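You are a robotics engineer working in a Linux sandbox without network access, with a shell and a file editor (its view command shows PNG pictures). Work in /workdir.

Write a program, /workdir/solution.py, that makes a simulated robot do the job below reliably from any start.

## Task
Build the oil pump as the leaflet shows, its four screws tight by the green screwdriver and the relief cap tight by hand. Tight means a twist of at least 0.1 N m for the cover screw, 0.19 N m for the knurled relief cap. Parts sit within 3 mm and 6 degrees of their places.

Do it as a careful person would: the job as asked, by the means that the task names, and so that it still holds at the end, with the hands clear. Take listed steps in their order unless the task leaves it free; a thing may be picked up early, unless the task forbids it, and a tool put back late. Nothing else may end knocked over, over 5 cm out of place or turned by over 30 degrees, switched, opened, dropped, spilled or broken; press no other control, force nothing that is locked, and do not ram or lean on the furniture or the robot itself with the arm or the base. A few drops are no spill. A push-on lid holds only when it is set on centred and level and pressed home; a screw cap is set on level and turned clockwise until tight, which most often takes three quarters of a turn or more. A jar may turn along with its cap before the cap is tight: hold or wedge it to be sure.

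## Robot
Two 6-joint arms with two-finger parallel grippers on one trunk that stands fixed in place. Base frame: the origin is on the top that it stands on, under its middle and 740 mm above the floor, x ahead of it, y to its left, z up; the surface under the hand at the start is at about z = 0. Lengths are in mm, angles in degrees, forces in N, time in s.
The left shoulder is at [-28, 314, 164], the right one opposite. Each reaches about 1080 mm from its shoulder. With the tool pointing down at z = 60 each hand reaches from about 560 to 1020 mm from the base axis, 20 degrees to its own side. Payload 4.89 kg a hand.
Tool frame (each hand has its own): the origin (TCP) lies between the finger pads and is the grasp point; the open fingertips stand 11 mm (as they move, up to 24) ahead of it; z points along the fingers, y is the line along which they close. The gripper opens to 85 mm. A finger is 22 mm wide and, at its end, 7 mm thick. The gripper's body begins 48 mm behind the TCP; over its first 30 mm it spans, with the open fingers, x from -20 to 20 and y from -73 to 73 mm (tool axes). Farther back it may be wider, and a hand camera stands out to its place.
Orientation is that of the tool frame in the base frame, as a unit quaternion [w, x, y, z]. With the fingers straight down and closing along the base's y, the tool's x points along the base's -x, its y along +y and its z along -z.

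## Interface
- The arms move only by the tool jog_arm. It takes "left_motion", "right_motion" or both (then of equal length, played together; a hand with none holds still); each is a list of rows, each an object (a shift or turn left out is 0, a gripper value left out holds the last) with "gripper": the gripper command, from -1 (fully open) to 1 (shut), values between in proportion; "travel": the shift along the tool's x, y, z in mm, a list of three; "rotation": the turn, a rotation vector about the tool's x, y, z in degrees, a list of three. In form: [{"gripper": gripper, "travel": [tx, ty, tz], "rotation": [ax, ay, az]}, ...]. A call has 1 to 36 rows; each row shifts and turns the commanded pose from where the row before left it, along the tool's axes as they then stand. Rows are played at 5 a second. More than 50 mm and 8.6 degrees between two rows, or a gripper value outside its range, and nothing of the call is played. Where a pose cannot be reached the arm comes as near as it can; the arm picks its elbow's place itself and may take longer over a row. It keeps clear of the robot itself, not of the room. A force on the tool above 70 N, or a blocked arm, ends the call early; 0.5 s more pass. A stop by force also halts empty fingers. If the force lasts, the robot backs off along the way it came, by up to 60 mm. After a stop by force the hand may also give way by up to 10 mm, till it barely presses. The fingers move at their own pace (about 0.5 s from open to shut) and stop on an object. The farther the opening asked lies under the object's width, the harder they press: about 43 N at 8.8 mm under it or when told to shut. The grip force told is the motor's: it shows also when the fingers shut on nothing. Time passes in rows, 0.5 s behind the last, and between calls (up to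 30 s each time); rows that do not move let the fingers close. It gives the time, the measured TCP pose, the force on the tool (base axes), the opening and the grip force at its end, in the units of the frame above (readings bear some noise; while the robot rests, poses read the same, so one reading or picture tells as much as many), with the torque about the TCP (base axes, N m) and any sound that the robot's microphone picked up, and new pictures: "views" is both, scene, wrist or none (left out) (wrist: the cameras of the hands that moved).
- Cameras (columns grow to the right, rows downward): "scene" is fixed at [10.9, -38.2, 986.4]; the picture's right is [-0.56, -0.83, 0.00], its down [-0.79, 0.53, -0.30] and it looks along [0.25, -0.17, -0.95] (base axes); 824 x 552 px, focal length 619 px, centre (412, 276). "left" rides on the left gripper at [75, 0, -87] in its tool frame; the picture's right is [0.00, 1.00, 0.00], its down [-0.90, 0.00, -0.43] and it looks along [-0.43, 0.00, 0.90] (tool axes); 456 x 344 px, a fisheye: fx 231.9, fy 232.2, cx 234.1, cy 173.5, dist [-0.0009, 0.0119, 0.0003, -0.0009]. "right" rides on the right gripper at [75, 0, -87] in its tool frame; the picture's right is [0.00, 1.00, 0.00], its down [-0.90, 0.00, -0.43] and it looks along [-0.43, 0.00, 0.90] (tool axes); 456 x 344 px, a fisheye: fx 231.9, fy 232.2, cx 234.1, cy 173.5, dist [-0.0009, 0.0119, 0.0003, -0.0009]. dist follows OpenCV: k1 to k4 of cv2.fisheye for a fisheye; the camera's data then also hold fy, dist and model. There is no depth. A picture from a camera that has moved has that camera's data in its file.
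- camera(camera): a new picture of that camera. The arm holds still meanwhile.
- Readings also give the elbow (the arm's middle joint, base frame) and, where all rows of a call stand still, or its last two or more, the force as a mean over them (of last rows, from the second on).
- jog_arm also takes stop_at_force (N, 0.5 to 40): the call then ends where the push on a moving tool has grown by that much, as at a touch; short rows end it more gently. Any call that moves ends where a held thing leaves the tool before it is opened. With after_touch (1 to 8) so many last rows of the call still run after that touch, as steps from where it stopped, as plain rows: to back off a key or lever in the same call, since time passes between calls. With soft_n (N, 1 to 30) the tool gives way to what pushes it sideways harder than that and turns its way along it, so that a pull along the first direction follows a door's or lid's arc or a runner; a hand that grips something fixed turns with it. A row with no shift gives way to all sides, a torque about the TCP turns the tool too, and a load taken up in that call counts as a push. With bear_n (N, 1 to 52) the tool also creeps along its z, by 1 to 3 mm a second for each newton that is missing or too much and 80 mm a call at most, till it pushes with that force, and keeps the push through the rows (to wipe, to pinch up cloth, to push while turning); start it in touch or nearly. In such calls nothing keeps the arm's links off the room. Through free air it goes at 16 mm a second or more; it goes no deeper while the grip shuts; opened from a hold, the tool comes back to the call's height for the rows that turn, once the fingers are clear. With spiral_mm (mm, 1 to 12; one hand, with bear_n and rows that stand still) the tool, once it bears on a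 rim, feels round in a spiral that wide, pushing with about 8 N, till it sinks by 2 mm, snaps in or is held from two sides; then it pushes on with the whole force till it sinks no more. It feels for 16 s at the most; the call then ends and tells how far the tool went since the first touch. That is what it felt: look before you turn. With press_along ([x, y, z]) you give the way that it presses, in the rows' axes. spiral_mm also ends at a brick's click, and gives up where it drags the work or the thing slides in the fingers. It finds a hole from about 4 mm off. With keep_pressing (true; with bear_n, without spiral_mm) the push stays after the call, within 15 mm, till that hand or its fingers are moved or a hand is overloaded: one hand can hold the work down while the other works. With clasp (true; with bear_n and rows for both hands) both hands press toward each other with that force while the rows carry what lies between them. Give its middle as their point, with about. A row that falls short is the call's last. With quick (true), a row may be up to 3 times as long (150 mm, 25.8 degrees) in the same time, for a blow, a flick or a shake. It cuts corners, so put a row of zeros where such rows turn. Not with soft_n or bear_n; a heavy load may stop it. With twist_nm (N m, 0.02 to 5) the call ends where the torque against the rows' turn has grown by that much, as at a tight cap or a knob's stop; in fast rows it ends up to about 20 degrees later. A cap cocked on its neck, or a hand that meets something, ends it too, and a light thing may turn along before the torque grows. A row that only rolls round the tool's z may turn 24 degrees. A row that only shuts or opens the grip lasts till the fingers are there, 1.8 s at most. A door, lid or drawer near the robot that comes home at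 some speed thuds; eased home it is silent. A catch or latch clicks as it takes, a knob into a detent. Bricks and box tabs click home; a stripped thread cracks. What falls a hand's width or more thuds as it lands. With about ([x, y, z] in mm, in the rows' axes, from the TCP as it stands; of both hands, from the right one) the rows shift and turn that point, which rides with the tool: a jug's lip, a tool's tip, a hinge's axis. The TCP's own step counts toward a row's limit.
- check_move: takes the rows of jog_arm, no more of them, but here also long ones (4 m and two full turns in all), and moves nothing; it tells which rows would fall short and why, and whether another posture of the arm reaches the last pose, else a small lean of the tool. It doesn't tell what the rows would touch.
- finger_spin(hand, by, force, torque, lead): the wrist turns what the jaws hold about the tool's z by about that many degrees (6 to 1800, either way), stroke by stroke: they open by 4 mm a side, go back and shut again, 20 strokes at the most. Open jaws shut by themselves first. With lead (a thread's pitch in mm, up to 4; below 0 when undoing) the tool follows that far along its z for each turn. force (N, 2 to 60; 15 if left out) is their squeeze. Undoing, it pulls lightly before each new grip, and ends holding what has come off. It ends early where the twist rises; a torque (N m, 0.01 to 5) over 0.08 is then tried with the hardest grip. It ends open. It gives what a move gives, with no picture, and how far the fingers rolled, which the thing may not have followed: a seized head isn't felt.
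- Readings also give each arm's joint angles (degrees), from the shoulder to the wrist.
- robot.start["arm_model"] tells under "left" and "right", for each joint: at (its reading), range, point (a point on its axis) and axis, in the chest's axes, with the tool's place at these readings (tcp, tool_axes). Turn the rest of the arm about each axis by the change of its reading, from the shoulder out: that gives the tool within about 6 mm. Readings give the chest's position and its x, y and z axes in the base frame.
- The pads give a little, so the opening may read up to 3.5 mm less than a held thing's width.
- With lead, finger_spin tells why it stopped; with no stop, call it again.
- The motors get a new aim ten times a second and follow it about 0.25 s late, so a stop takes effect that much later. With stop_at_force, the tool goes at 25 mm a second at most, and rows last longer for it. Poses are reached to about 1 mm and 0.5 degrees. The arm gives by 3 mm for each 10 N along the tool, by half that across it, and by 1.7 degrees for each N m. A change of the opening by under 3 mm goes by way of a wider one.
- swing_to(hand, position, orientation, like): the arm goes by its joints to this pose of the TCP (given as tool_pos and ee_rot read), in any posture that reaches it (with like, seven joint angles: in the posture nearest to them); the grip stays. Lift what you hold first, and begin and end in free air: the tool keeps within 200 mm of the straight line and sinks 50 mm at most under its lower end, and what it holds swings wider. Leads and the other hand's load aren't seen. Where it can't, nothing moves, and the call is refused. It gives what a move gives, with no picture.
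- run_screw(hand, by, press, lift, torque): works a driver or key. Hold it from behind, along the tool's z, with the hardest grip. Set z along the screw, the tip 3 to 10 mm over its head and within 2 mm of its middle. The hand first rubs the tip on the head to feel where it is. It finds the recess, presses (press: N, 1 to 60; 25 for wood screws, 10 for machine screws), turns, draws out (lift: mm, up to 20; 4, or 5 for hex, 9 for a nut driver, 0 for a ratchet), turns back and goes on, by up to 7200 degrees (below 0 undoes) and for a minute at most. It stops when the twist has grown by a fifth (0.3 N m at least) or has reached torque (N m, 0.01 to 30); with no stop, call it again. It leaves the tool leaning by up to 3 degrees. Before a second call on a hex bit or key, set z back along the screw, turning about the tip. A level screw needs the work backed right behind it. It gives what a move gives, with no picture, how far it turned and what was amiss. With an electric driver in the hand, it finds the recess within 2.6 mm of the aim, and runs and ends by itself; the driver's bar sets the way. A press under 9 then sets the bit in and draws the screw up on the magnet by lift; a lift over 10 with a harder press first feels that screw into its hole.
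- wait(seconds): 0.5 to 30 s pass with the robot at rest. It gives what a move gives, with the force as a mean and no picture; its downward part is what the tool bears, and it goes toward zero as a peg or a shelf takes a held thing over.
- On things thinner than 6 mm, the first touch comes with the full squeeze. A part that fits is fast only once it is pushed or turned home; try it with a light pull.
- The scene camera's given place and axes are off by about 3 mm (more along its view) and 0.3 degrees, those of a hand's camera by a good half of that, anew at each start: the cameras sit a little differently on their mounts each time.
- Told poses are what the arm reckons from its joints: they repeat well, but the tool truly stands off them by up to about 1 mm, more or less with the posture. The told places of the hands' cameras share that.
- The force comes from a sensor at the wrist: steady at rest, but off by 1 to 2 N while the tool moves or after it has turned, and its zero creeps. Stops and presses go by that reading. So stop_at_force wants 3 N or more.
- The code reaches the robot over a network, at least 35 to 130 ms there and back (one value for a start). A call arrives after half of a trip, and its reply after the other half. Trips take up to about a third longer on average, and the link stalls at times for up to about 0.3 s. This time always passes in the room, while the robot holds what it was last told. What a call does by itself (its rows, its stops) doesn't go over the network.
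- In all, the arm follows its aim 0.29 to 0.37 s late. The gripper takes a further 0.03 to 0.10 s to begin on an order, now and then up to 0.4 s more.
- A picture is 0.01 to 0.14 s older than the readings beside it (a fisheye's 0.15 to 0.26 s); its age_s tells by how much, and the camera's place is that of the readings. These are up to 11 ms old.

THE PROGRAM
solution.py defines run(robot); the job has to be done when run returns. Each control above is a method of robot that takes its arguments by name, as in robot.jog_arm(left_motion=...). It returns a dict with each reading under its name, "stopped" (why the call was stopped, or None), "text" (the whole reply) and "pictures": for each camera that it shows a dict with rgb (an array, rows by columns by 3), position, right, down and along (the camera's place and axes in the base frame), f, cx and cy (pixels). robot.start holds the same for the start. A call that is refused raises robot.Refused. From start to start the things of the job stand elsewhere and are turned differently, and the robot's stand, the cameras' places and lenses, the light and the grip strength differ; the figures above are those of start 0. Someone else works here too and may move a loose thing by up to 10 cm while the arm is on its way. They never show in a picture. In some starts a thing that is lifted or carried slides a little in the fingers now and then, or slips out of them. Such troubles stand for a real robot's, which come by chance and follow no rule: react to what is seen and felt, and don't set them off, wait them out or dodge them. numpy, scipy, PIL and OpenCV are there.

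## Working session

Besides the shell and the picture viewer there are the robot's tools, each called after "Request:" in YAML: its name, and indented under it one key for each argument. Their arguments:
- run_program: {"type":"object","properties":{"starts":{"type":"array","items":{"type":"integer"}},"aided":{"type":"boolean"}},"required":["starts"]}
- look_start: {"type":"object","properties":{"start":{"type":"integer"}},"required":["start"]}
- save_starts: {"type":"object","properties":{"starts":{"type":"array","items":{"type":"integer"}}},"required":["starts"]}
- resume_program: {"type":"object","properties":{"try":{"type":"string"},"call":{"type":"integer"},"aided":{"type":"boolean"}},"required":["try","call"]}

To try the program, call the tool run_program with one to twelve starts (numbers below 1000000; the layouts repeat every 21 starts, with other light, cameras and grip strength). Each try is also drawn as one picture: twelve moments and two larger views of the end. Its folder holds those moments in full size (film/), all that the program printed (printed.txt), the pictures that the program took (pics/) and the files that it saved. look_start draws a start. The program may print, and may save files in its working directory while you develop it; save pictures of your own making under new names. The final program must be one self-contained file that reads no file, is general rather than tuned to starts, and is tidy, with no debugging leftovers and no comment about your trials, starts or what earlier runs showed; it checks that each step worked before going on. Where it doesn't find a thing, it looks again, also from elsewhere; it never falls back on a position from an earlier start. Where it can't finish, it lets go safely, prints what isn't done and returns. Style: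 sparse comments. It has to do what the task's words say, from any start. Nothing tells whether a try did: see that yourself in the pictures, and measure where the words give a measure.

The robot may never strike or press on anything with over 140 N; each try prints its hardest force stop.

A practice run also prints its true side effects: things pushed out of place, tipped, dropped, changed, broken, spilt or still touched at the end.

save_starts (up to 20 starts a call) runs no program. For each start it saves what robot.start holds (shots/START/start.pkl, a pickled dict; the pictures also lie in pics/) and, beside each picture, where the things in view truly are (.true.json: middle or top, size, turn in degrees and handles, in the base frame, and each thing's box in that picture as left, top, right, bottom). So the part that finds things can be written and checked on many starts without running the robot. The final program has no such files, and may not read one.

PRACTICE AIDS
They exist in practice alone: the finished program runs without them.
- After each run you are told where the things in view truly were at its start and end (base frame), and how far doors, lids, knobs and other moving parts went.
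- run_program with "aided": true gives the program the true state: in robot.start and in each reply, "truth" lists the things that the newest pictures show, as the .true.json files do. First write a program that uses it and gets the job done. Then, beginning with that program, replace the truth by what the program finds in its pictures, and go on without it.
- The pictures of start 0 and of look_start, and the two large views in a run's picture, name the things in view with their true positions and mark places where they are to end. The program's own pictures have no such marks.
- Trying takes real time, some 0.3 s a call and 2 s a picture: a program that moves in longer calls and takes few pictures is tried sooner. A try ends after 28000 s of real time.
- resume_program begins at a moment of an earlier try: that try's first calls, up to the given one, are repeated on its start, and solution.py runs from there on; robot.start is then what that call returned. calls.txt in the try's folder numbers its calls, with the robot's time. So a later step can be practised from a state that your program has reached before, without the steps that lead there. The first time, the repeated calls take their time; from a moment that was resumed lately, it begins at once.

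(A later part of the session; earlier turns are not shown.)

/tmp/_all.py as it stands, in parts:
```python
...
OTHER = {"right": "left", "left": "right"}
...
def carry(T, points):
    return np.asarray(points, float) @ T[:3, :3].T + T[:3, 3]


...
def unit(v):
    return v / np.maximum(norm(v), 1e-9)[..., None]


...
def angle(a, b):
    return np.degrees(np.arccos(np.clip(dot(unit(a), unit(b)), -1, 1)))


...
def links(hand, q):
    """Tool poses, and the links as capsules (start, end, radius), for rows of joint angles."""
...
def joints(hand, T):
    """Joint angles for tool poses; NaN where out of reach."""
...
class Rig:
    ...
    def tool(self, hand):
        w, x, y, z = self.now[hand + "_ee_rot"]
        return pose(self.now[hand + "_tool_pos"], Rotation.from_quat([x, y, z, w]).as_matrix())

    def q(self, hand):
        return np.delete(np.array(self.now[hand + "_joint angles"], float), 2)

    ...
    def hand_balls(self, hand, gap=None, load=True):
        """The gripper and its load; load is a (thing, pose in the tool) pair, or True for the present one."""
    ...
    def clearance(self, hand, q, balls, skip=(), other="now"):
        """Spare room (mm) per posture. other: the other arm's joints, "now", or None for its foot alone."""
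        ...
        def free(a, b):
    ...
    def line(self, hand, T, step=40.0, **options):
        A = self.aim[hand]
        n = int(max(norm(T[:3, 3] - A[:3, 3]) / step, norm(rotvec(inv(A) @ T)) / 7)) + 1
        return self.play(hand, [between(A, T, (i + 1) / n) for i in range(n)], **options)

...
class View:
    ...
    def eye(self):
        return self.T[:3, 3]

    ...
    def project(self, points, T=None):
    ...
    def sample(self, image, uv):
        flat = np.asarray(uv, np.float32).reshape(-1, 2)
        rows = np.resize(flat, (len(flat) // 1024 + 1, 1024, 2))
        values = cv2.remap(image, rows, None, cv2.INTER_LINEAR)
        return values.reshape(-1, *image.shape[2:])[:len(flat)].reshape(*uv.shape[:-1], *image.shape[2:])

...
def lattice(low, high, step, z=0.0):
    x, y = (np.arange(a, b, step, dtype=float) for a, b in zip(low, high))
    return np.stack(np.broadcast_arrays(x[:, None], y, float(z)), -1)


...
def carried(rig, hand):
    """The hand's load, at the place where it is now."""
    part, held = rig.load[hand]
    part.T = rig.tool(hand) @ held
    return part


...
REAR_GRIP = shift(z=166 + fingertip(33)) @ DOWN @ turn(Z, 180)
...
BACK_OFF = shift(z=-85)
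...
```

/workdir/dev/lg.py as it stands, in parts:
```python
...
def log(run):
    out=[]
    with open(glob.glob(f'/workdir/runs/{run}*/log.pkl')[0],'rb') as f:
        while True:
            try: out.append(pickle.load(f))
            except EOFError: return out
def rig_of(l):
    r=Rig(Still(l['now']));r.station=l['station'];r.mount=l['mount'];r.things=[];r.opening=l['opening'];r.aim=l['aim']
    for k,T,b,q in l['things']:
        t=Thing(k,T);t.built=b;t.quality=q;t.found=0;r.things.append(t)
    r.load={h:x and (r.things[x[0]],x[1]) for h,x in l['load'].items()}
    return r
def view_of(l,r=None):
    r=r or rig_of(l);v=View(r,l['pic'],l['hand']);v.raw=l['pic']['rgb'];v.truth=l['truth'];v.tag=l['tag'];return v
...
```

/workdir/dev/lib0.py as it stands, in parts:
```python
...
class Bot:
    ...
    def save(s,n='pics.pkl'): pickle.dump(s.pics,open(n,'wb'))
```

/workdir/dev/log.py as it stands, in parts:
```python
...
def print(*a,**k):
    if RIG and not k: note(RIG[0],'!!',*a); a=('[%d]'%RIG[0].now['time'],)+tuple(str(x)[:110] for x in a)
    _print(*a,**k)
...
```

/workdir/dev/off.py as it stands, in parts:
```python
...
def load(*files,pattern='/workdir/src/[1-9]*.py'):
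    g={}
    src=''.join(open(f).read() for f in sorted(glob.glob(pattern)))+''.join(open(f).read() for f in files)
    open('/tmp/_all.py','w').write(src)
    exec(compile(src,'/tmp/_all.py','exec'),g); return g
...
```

```bash
cd /workdir; grep -B4 -A3 "did not shut" runs/027_start3/trace.txt runs/027_start13/trace.txt -h | cut -c1-250; grep -B5 -A12 "1101 p" runs/027_start14/trace.txt | cut -c1-330 | head -30; grep -E "^\[(19[4-9]|2[0-3])[0-9]{1,2} " runs/027_start4/trace.txt | cut -c1-250 | tail -14; ls runs/027_start14; grep -n "forearm" runs/027_start14/printed.txt | head -3
```

```text
[383 p43 c203] DONE housing
[383 p43 c203] TAKE drive [-201.1  127.2   33.9] tilt 0 right cost 0.6 w12/28 pitch 0 to [ 0.  16.  17.5] 0
[390 p44 c208]   there True true-belief [-0.5 -1.   0.5] tilt 0
[413 p47 c224] searched [-201.2  127.3   33.9] 45 [('drive', [-248.0, 86.0, 16.0], 108, 0.79)]
[413 p47 c224] !! setback: the fingers did not shut on the drive
[417 p47 c226] TAKE drive [-247.8   86.1   16.5] tilt 108 right cost 8.2 w12/21 pitch 48 to [ 0.  16.  17.5] 0
[430 p48 c231]   there True true-belief [-1.9 -0.7 -0. ] tilt 109
[437 p48 c234]   gap 12.1 off [-0.1  0.   0.1]
--
[334 p39 c170] DONE dowel
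[334 p39 c170] TAKE housing [140.8 304.3   9.3] tilt 0 right cost 1.3 w58/74 pitch 0 to [ 0.  0. 28.] 0
[349 p40 c176]   there True true-belief [0.2 0.9 0. ] tilt 0
[377 p43 c193] searched [140.8 304.5   9.3] 45 [('housing', [166.0, 382.0, 9.0], 0, 0.58)]
[377 p43 c193] !! setback: the fingers did not shut on the housing
[380 p43 c195] TAKE housing [165.7 382.4   9.3] tilt 0 right cost 1.3 w58/74 pitch 0 to [ 0.  0. 28.] 0
[388 p44 c200]   there True true-belief [0.1 0.7 0. ] tilt 0
[395 p44 c203]   gap 57.9 off [-0.6 -0.  -0.4]
[1065 p77 c567]   gap 33.3 off [ 0.6  0.  -0.6]
[1087 p78 c578]   sighted by left (array([ 1.2,  0. , -3.3]), array([-0., -0.,  0.])) true-belief [ 3.8  0.2 -0.6] tilt 86
[1094 p78 c581]   gap 24.1 off [0.4 0.  0.7]
[1097 p78 c583] HANDED to left (array([ 0. ,  0.2, -0.5]), array([-0.2,  0. , -0. ])) 24.1
[1099 p79 c585]   sighted by right (array([ 0. ,  1.3, -0.2]), array([ 0.5, -0. , -0. ])) true-belief [ 4.3  0.  -0.7] tilt 86
[1101 p79 c587] !! setback: stopped on the way: stopped in row 2 (right hand): the arm was blocked; the commanded pose is now the measured one
[1104 p79 c589] !! setback: stopped on the way: stopped in row 2 (right hand): the arm was blocked (forearm on something outside); the commanded pose is now the measured one
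[1118 p79 c596]   gap 33.3 off [0.3 0.  0.7]
[1122 p79 c598] HANDED to right (array([ 0.6,  0. , -0.7]), array([ 0. , -0.1,  0. ])) 33.3
[1145 p83 c612] GAUGED (array([ 0.5, -0.1,  0.4]), array([0.1, 0.1, 0. ]))
[1152 p83 c614] SCREW [20.  43.  67.5] lean 0.0 [-63.8 -42.4 129.4  87.   90.   -3.8]
[1156 p84 c617]   hover driver gap 33.3 true-belief [ 1.1 -3.7 -1.4] tilt 87
[1156 p84 c617]   station [-0.2 -0.2 -0. ]
[1161 p84 c619]   sink [18.9 41.9 69.3] hardest press of base, trunk or arm so far: 64 N; row 12: touch
[1228 p84 c621]   work [18.1 43.3 68.9] lean 0.8 q6 133 gap 33.3 hardest press of base, trunk or arm so far: 64 N; turned: 916.0
[1285 p84 c622]   work [16.1 43.4 66.7] lean 1.1 q6 113 gap 33.3 hardest press of base, trunk or arm so far: 64 N; turned: 908.0
[1295 p84 c623]   work [15.9 41.  60.7] lean 1.5 q6 85 gap 33.3 hardest press of base, trunk or arm so far: 64 N; turned: 140.0; stopped: the twist has grown
[1297 p84 c625] SCREW [-20.  -43.   67.5] lean 0.0 [-80.6 -37.1 127.7  90.6  90.   -5.6]
[221 p37 c122] survey [ 300.8 -486.6   -0.7] extra {} missing {} real 468
[221 p37 c122] TAKE dowel [ -40.1 -172.8   24.5] tilt 0 right cost 1.8 w8/24 pitch 11 to [ 0.  45.  16.5] 0
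[1945 p82 c627]   work [ 57.9 -71.6  15.1] lean 11.0 q6 64 gap 0.0 turned: 49.0; stopped: the bit has slid off the head
[1948 p82 c629] !! setback: the screw is not tight: the bit has slid off the head
[1972 p86 c642] searched [ 39.2 -73.9 179.3] 130 [('cap', [-74.0, -96.0, 20.0], 0, 0.75), ('piston', [86.0, 55.0, 12.0], 0, 0.52), ('dowel', [8.0, -153.0, 14.0], 89, 0.58)]
[2142 p117 c738] survey [ 300.8 -486.6   -0.7] extra {} missing {'driver': 1} real 3356
[2323 p147 c831] survey [ 300.8 -486.6   -0.7] extra {} missing {'driver': 1} real 3524
[2323 p147 c831] !! setback: no driver is to be seen
calls.txt
film
film.png
log.pkl
pics
printed.txt
solution.py
trace.txt
4:[1104] setback: stopped on the way: stopped in row 2 (right hand): the arm was blocked (forearm on something outside); the com
15:[2029] setback: stopped on the way: stopped in row 14 (right hand): the arm was blocked (forearm on something outside); the co
16:[2033] setback: stopped on the way: stopped in row 1 (right hand): the arm was blocked (forearm on something outside); the com
```

View /workdir/runs/027_start14/film.png

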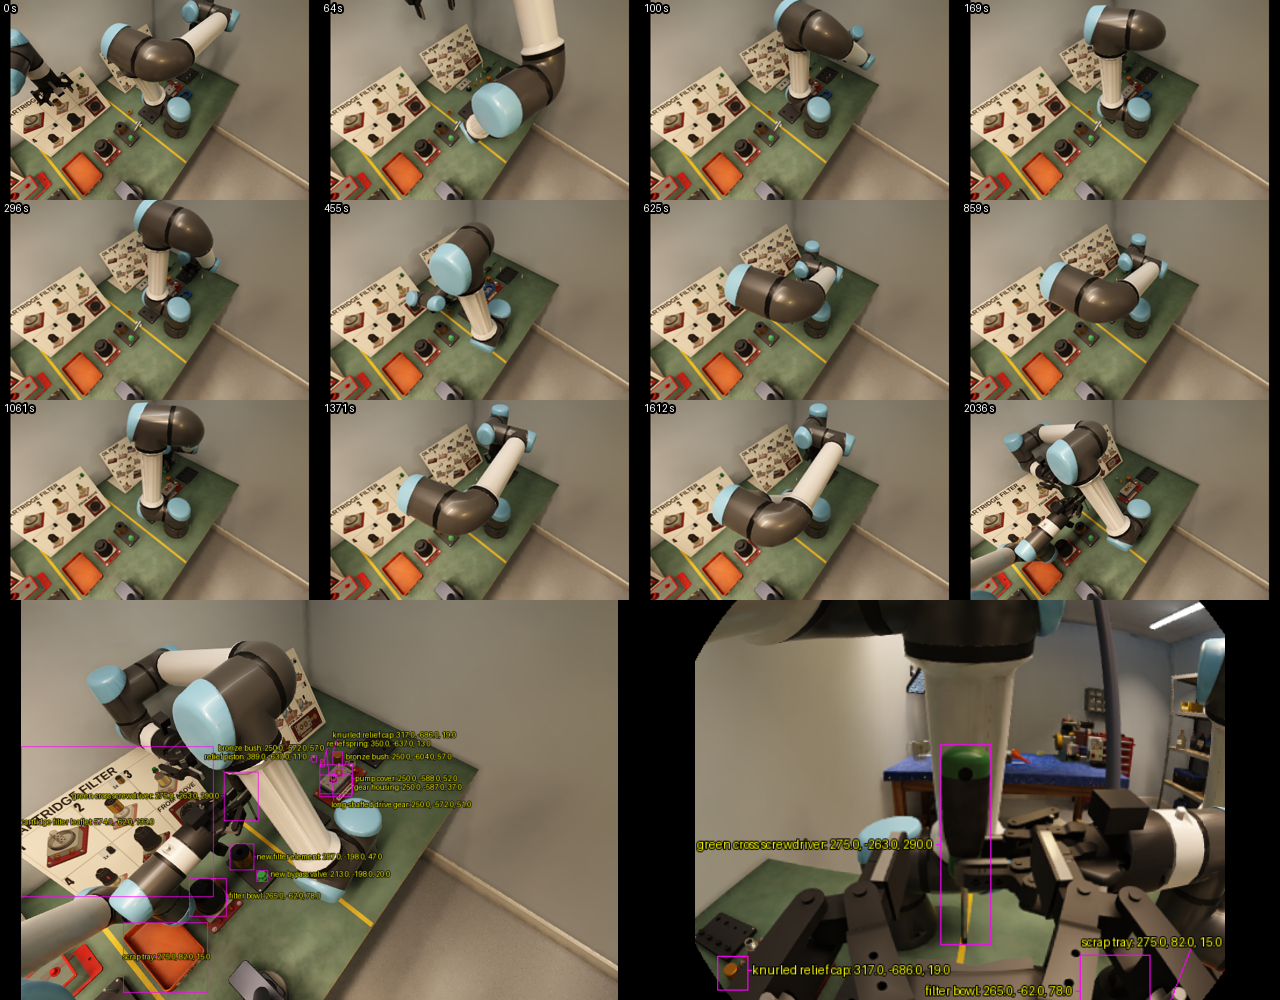

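```bash
cd /workdir; cat dev/lg.py; sed -n 583,592p runs/027_start14/calls.txt | cut -c1-600; ls runs/027_start14/film
```

```text
import sys,time,pickle,glob;sys.path.insert(0,'/workdir/dev')
from data import *
g=load('/workdir/dev/exp.py');globals().update(g);np.set_printoptions(precision=1,suppress=True,linewidth=200)
cv2.setNumThreads(1)
def log(run):
    out=[]
    with open(glob.glob(f'/workdir/runs/{run}*/log.pkl')[0],'rb') as f:
        while True:
            try: out.append(pickle.load(f))
            except EOFError: return out
def rig_of(l):
    r=Rig(Still(l['now']));r.station=l['station'];r.mount=l['mount'];r.things=[];r.opening=l['opening'];r.aim=l['aim']
    for k,T,b,q in l['things']:
        t=Thing(k,T);t.built=b;t.quality=q;t.found=0;r.things.append(t)
    r.load={h:x and (r.things[x[0]],x[1]) for h,x in l['load'].items()}
    return r
def view_of(l,r=None):
    r=r or rig_of(l);v=View(r,l['pic'],l['hand']);v.raw=l['pic']['rgb'];v.truth=l['truth'];v.tag=l['tag'];return v
def true_near(l,kind,p):
    c=[t for t in truth_things(l['truth'] or []) if t.kind==kind]
    return min(c,key=lambda t:norm(t.middle-p)) if c else None
583 1097.9 s jog_arm
584 1099.0 s wait
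585 1099.2 s camera
586 1100.5 s jog_arm
587 1101.8 s jog_arm
588 1103.0 s jog_arm
589 1104.9 s jog_arm
590 1106.1 s jog_arm
591 1107.7 s jog_arm
592 1111.1 s jog_arm
00_0s.png
01_64s.png
02_100s.png
03_169s.png
04_296s.png
05_455s.png
06_625s.png
07_859s.png
08_1061s.png
09_1371s.png
10_1612s.png
11_2036s.png
```

```bash
cd /workdir; export OMP_NUM_THREADS=1; cat > /tmp/a1.py <<'E'
import sys;sys.path.insert(0,'/workdir/dev')
from lg import *
L=log('027_start14');l=L[78];r=rig_of(l);print(l['tag'],r.q('right'),r.tool('right')[:3,3])
for t in r.things:
    if t.kind=='leaflet': print(t.T)
d=carried(r,'left');q=joints('right',d.T@REAR_GRIP@BACK_OFF)[0];print(q)
for s in (0,.05,.1,.15,.2,.3,.5,1):
    qq=r.q('right')+s*(q-r.q('right'));T,c=links('right',qq);print(s,[ (c[i][0][0],c[i][1][0]) for i in (5,6,7)],r.clearance('right',qq,r.hand_balls('right')))
E
python3 /tmp/a1.py; python3 -c "
import json,glob
for s in (14,8,16,2,12,18,1):
  seen={}
  for f in glob.glob(f'/workdir/shots/{s}/**/*.true.json',recursive=True):
    for t in (lambda j:j if isinstance(j,list) else j.get('things',j))(json.load(open(f))):
      if 'leaflet' in t['name']: seen[t['name']]={k:v for k,v in t.items() if k in('centre','middle','size','turn','yaw','tilt','top')}
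  print(s,seen)
"
```

```text
sight_driver [ 6.1 26.8 75.4 12.5 89.7  0.1] [ 377.2 -250.1  359.1]
[[   0.9    0.     0.5  478.7]
 [   0.     1.     0.  -610.9]
 [  -0.5    0.     0.9   -0. ]
 [   0.     0.     0.     1. ]]
[[  0.9  -0.    0.5 477.7]
 [  0.    1.    0.  -61.9]
 [ -0.5  -0.    0.9  -0.1]
 [  0.    0.    0.    1. ]]
[  6.3 -31.   94.8  63.9  89.9   0.6]
0 [(array([ 249.8, -392.7,  543.2]), array([ 630.8, -352. ,  460.4])), (array([ 632.9, -371.8,  460.4]), array([ 618. , -232.6,  460.4])), (array([ 617.2, -225.7,  470.4]), array([ 617.8, -225.6,  350.4]))] [16.3]
0.05 [(array([ 230.5, -394.7,  552.4]), array([ 614. , -353.6,  482.5])), (array([ 616.2, -373.5,  482.5]), array([ 601.3, -234.3,  482.5])), (array([ 599.7, -227.5,  492.5]), array([ 609.7, -226.4,  372.9]))] [16.2]
0.1 [(array([ 210.8, -396.8,  560.6]), array([ 596.4, -355.4,  503.7])), (array([ 598.6, -375.3,  503.7]), array([ 583.6, -236.1,  503.7])), (array([ 581.3, -229.3,  513.6]), array([ 600.6, -227.2,  395.1]))] [14.4]
0.15 [(array([ 190.7, -398.9,  567.8]), array([ 578. , -357.3,  523.9])), (array([ 580.1, -377.2,  523.9]), array([ 565.2, -238. ,  523.9])), (array([ 562.1, -231.3,  533.6]), array([ 590.5, -228.2,  417.1]))] [13.4]
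0.2 [(array([ 170.3, -401.1,  574. ]), array([ 558.8, -359.3,  543.2])), (array([ 561. , -379.1,  543.2]), array([ 546. , -239.9,  543.2])), (array([ 542.1, -233.3,  552.7]), array([ 579.5, -229.3,  438.7]))] [13.1]
0.3 [(array([ 128.6, -405.5,  583.1]), array([ 518.3, -363.4,  578.6])), (array([ 520.5, -383.3,  578.6]), array([ 505.4, -244.1,  578.6])), (array([ 500.1, -237.7,  587.5]), array([ 554.8, -231.7,  480.9]))] [3.5]
0.5 [(array([  43.6, -414.7,  588.6]), array([ 430.4, -372.6,  636.6])), (array([ 432.6, -392.5,  636.6]), array([ 417.4, -253.3,  636.6])), (array([ 409.6, -247.1,  643.7]), array([ 494.3, -237.9,  559.2]))] [-7.3]
1 [(array([-158.5, -437.2,  528.1]), array([ 190.8, -398.5,  701.6])), (array([ 193. , -418.3,  701.6]), array([ 177.6, -279.2,  701.6])), (array([ 166.9, -273.3,  701.6]), array([ 286.1, -260.1,  702. ]))] [25.]
14 {'cartridge filter leaflet': {'centre': [574.0, -62.0, 133.0], 'size': [420.0, 193.0, 265.0], 'yaw': -90.0, 'tilt': 0}}
8 {}
16 {'cartridge filter leaflet': {'centre': [574.0, 38.0, 133.0], 'size': [420.0, 193.0, 265.0], 'yaw': -90.0, 'tilt': 0}}
2 {}
12 {}
18 {'cartridge filter leaflet': {'centre': [574.0, 88.0, 133.0], 'size': [420.0, 193.0, 265.0], 'yaw': -90.0, 'tilt': 0}}
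1 {'oil pump leaflet': {'centre': [621.0, -201.0, 133.0], 'size': [420.0, 193.0, 265.0], 'yaw': -89.0, 'tilt': 0}}
```

View /workdir/runs/027_start14/film/11_2036s.png

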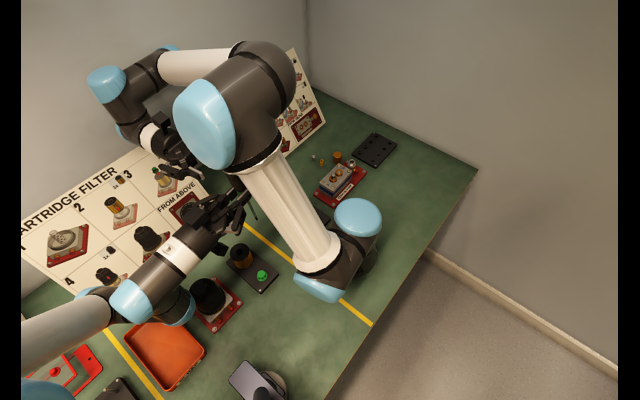

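```bash
cd /workdir; export OMP_NUM_THREADS=1; cat > /tmp/a2.py <<'E'
import sys;sys.path.insert(0,'/workdir/dev')
from lg import *
from PIL import Image
L=log('027_start14');r=rig_of(L[60])
pl=carry(r.station,lattice((200,-520),(560,420),1.5,0))
best=[]
for i,l in enumerate(L[:45]):
    v=view_of(l);uv=v.project(pl);m=v.sample(v.free.view(np.uint8),uv)
    im=v.sample(v.raw,uv)*m[...,None]
    best.append((m[120:].mean()*v.eye[2],i,im,v.eye))
best.sort(key=lambda b:-b[0])
ims=[]
for _,i,im,e in best[:6]:
    im=im.copy()
    for x in (400,450,500): im[int((x-200)/1.5),::4]=(255,0,255)
    ims.append(im[::-1,::-1]);print(i,e)
Image.fromarray(np.vstack([np.hstack(ims[0:2]),np.hstack(ims[2:4]),np.hstack(ims[4:6])])).save('v/back.png')
E
python3 /tmp/a2.py
```

```text
18 [ 321.2 -928.4  220.3]
24 [ 192.4 -544.2  232.6]
30 [ 359.9 -300.7  239.4]
20 [ -42.5 -639.5  239.8]
22 [ 390.4 -492.2  239.3]
21 [ 283.4 -689.2  219. ]
```

View /workdir/v/back.png

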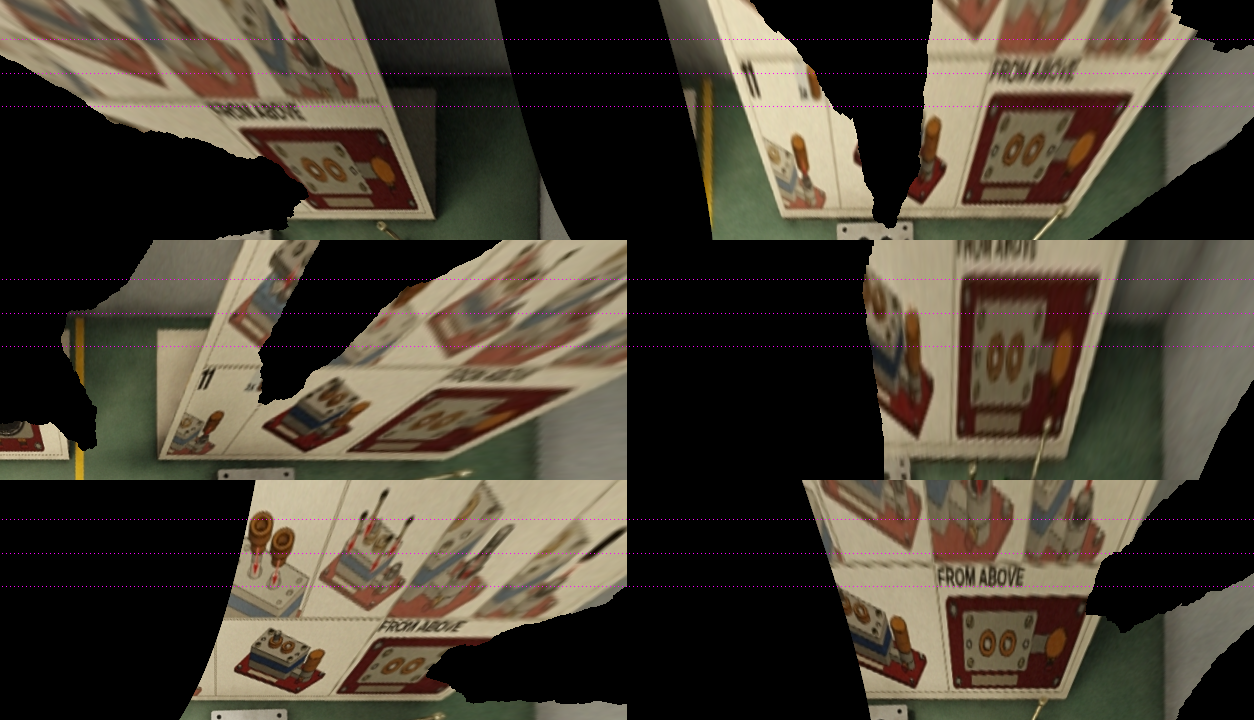

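```bash
cd /workdir; export OMP_NUM_THREADS=1; cat > /tmp/a3.py <<'E'
import sys;sys.path.insert(0,'/workdir/dev')
from lg import *
from PIL import Image
out=[]
for run in ('027_start14','027_start18','027_start1','027_start8','027_start2'):
  L=log(run)
  for i,l in enumerate(L):
    if l['station'] is None: continue
    p=l['pic'];P=carry(l['station'],[440,280,460]);a=angle(P-np.array(p['position']),np.array(p['along']))
    if a<55: out.append((a,run,i,l))
out.sort(key=lambda o:o[0]);print([(int(o[0]),o[1],o[2]) for o in out[:12]])
ims=[]
for a,run,i,l in out[:6]:
    v=view_of(l);im=v.raw.copy()
    for y in range(0,501,100):
        for z in (300,460,600):
            u=v.project(carry(l['station'],[445,y,z]));cv2.circle(im,tuple(int(x) for x in u),2,(255,0,255),-1)
    ims.append(im)
while len(ims)<6: ims.append(ims[0]*0)
Image.fromarray(np.vstack([np.hstack(ims[:3]),np.hstack(ims[3:])])).save('v/back.png')
E
python3 /tmp/a3.py; ls shots/14/pics shots/14
```

```text
[(49, '027_start14', 94), (49, '027_start1', 94), (49, '027_start14', 77), (49, '027_start1', 77), (51, '027_start14', 81), (51, '027_start1', 81), (51, '027_start14', 79), (51, '027_start14', 80), (51, '027_start14', 82), (51, '027_start1', 79), (51, '027_start1', 80), (51, '027_start1', 82)]
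shots/14:
pics
start.pkl

shots/14/pics:
000_left.json
000_left.png
000_left.true.json
000_right.json
000_right.png
000_right.true.json
000_scene.json
000_scene.png
000_scene.true.json
```

View /workdir/v/back.png

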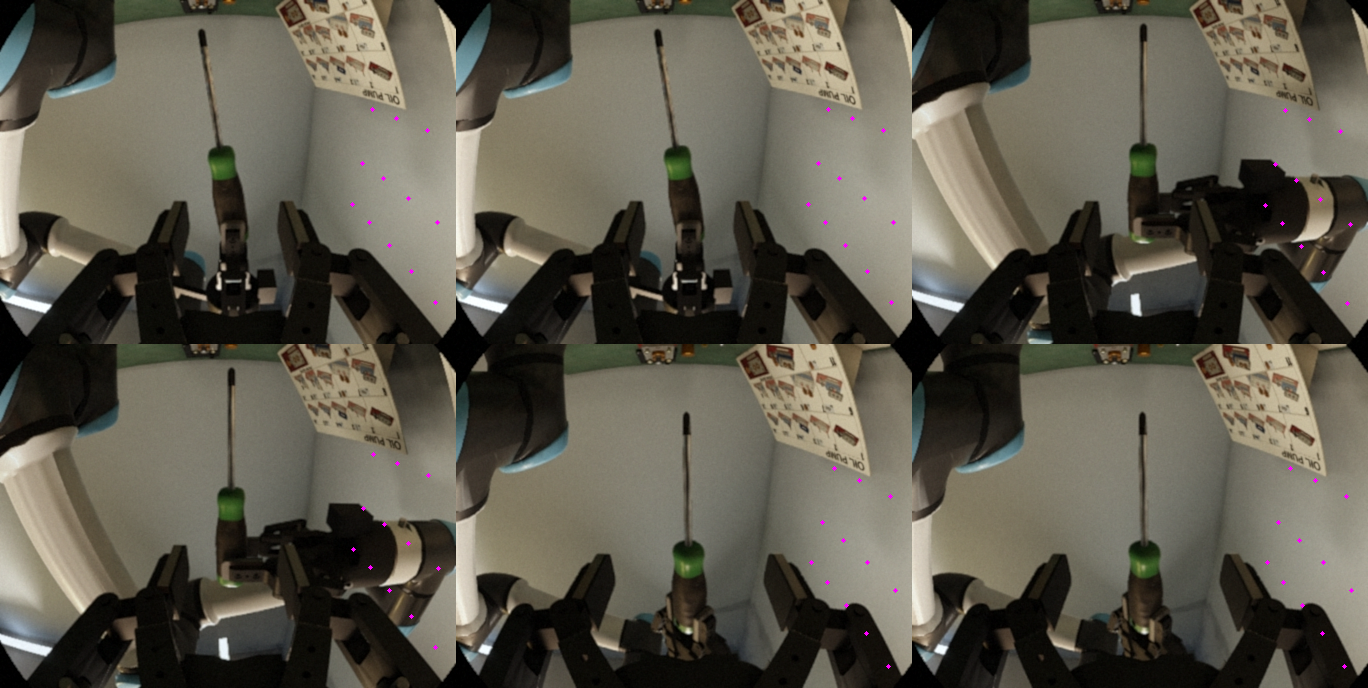

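```bash
cd /workdir; export OMP_NUM_THREADS=1; sed -i "s|glob.glob(f'/workdir/runs/{run}\*/log.pkl')\[0\]|f'/workdir/runs/{run}/log.pkl'|" dev/lg.py; cat > /tmp/a4.py <<'E'
import sys;sys.path.insert(0,'/workdir/dev')
from lg import *
from PIL import Image
ims=[]
for run in ('027_start14','027_start1','027_start3'):
  L=log(run)
  idx=[i for i,l in enumerate(L) if l['tag']=='sight_driver'][:2]
  for i in idx:
    l=L[i];r=rig_of(l);v=view_of(l,r);h=OTHER[l['hand']];d=carried(r,h)
    to=unit(np.cross(d.axis,v.eye-d.middle))
    zz,xx=np.meshgrid(np.arange(215,90,-.15),np.arange(-22,22,.2),indexing='ij')
    P=d.T[:3,3]+zz[...,None]*d.axis+xx[...,None]*to
    im=v.sample(v.raw,v.project(P));im=(255*(im/255.)**.6).astype(np.uint8)
    for z in range(100,215,10):
        y=int((215-z)/.15);cv2.line(im,(0,y),(12,y),(255,0,255),1);cv2.putText(im,str(z),(14,y+4),0,.35,(255,0,255))
    for x in (-16,16): im[::6,int((x+22)/.2)]=(255,255,0)
    ims.append(im)
Image.fromarray(np.hstack(ims)).save('v/handle.png')
E
python3 /tmp/a4.py
```

```text
(no output)
```

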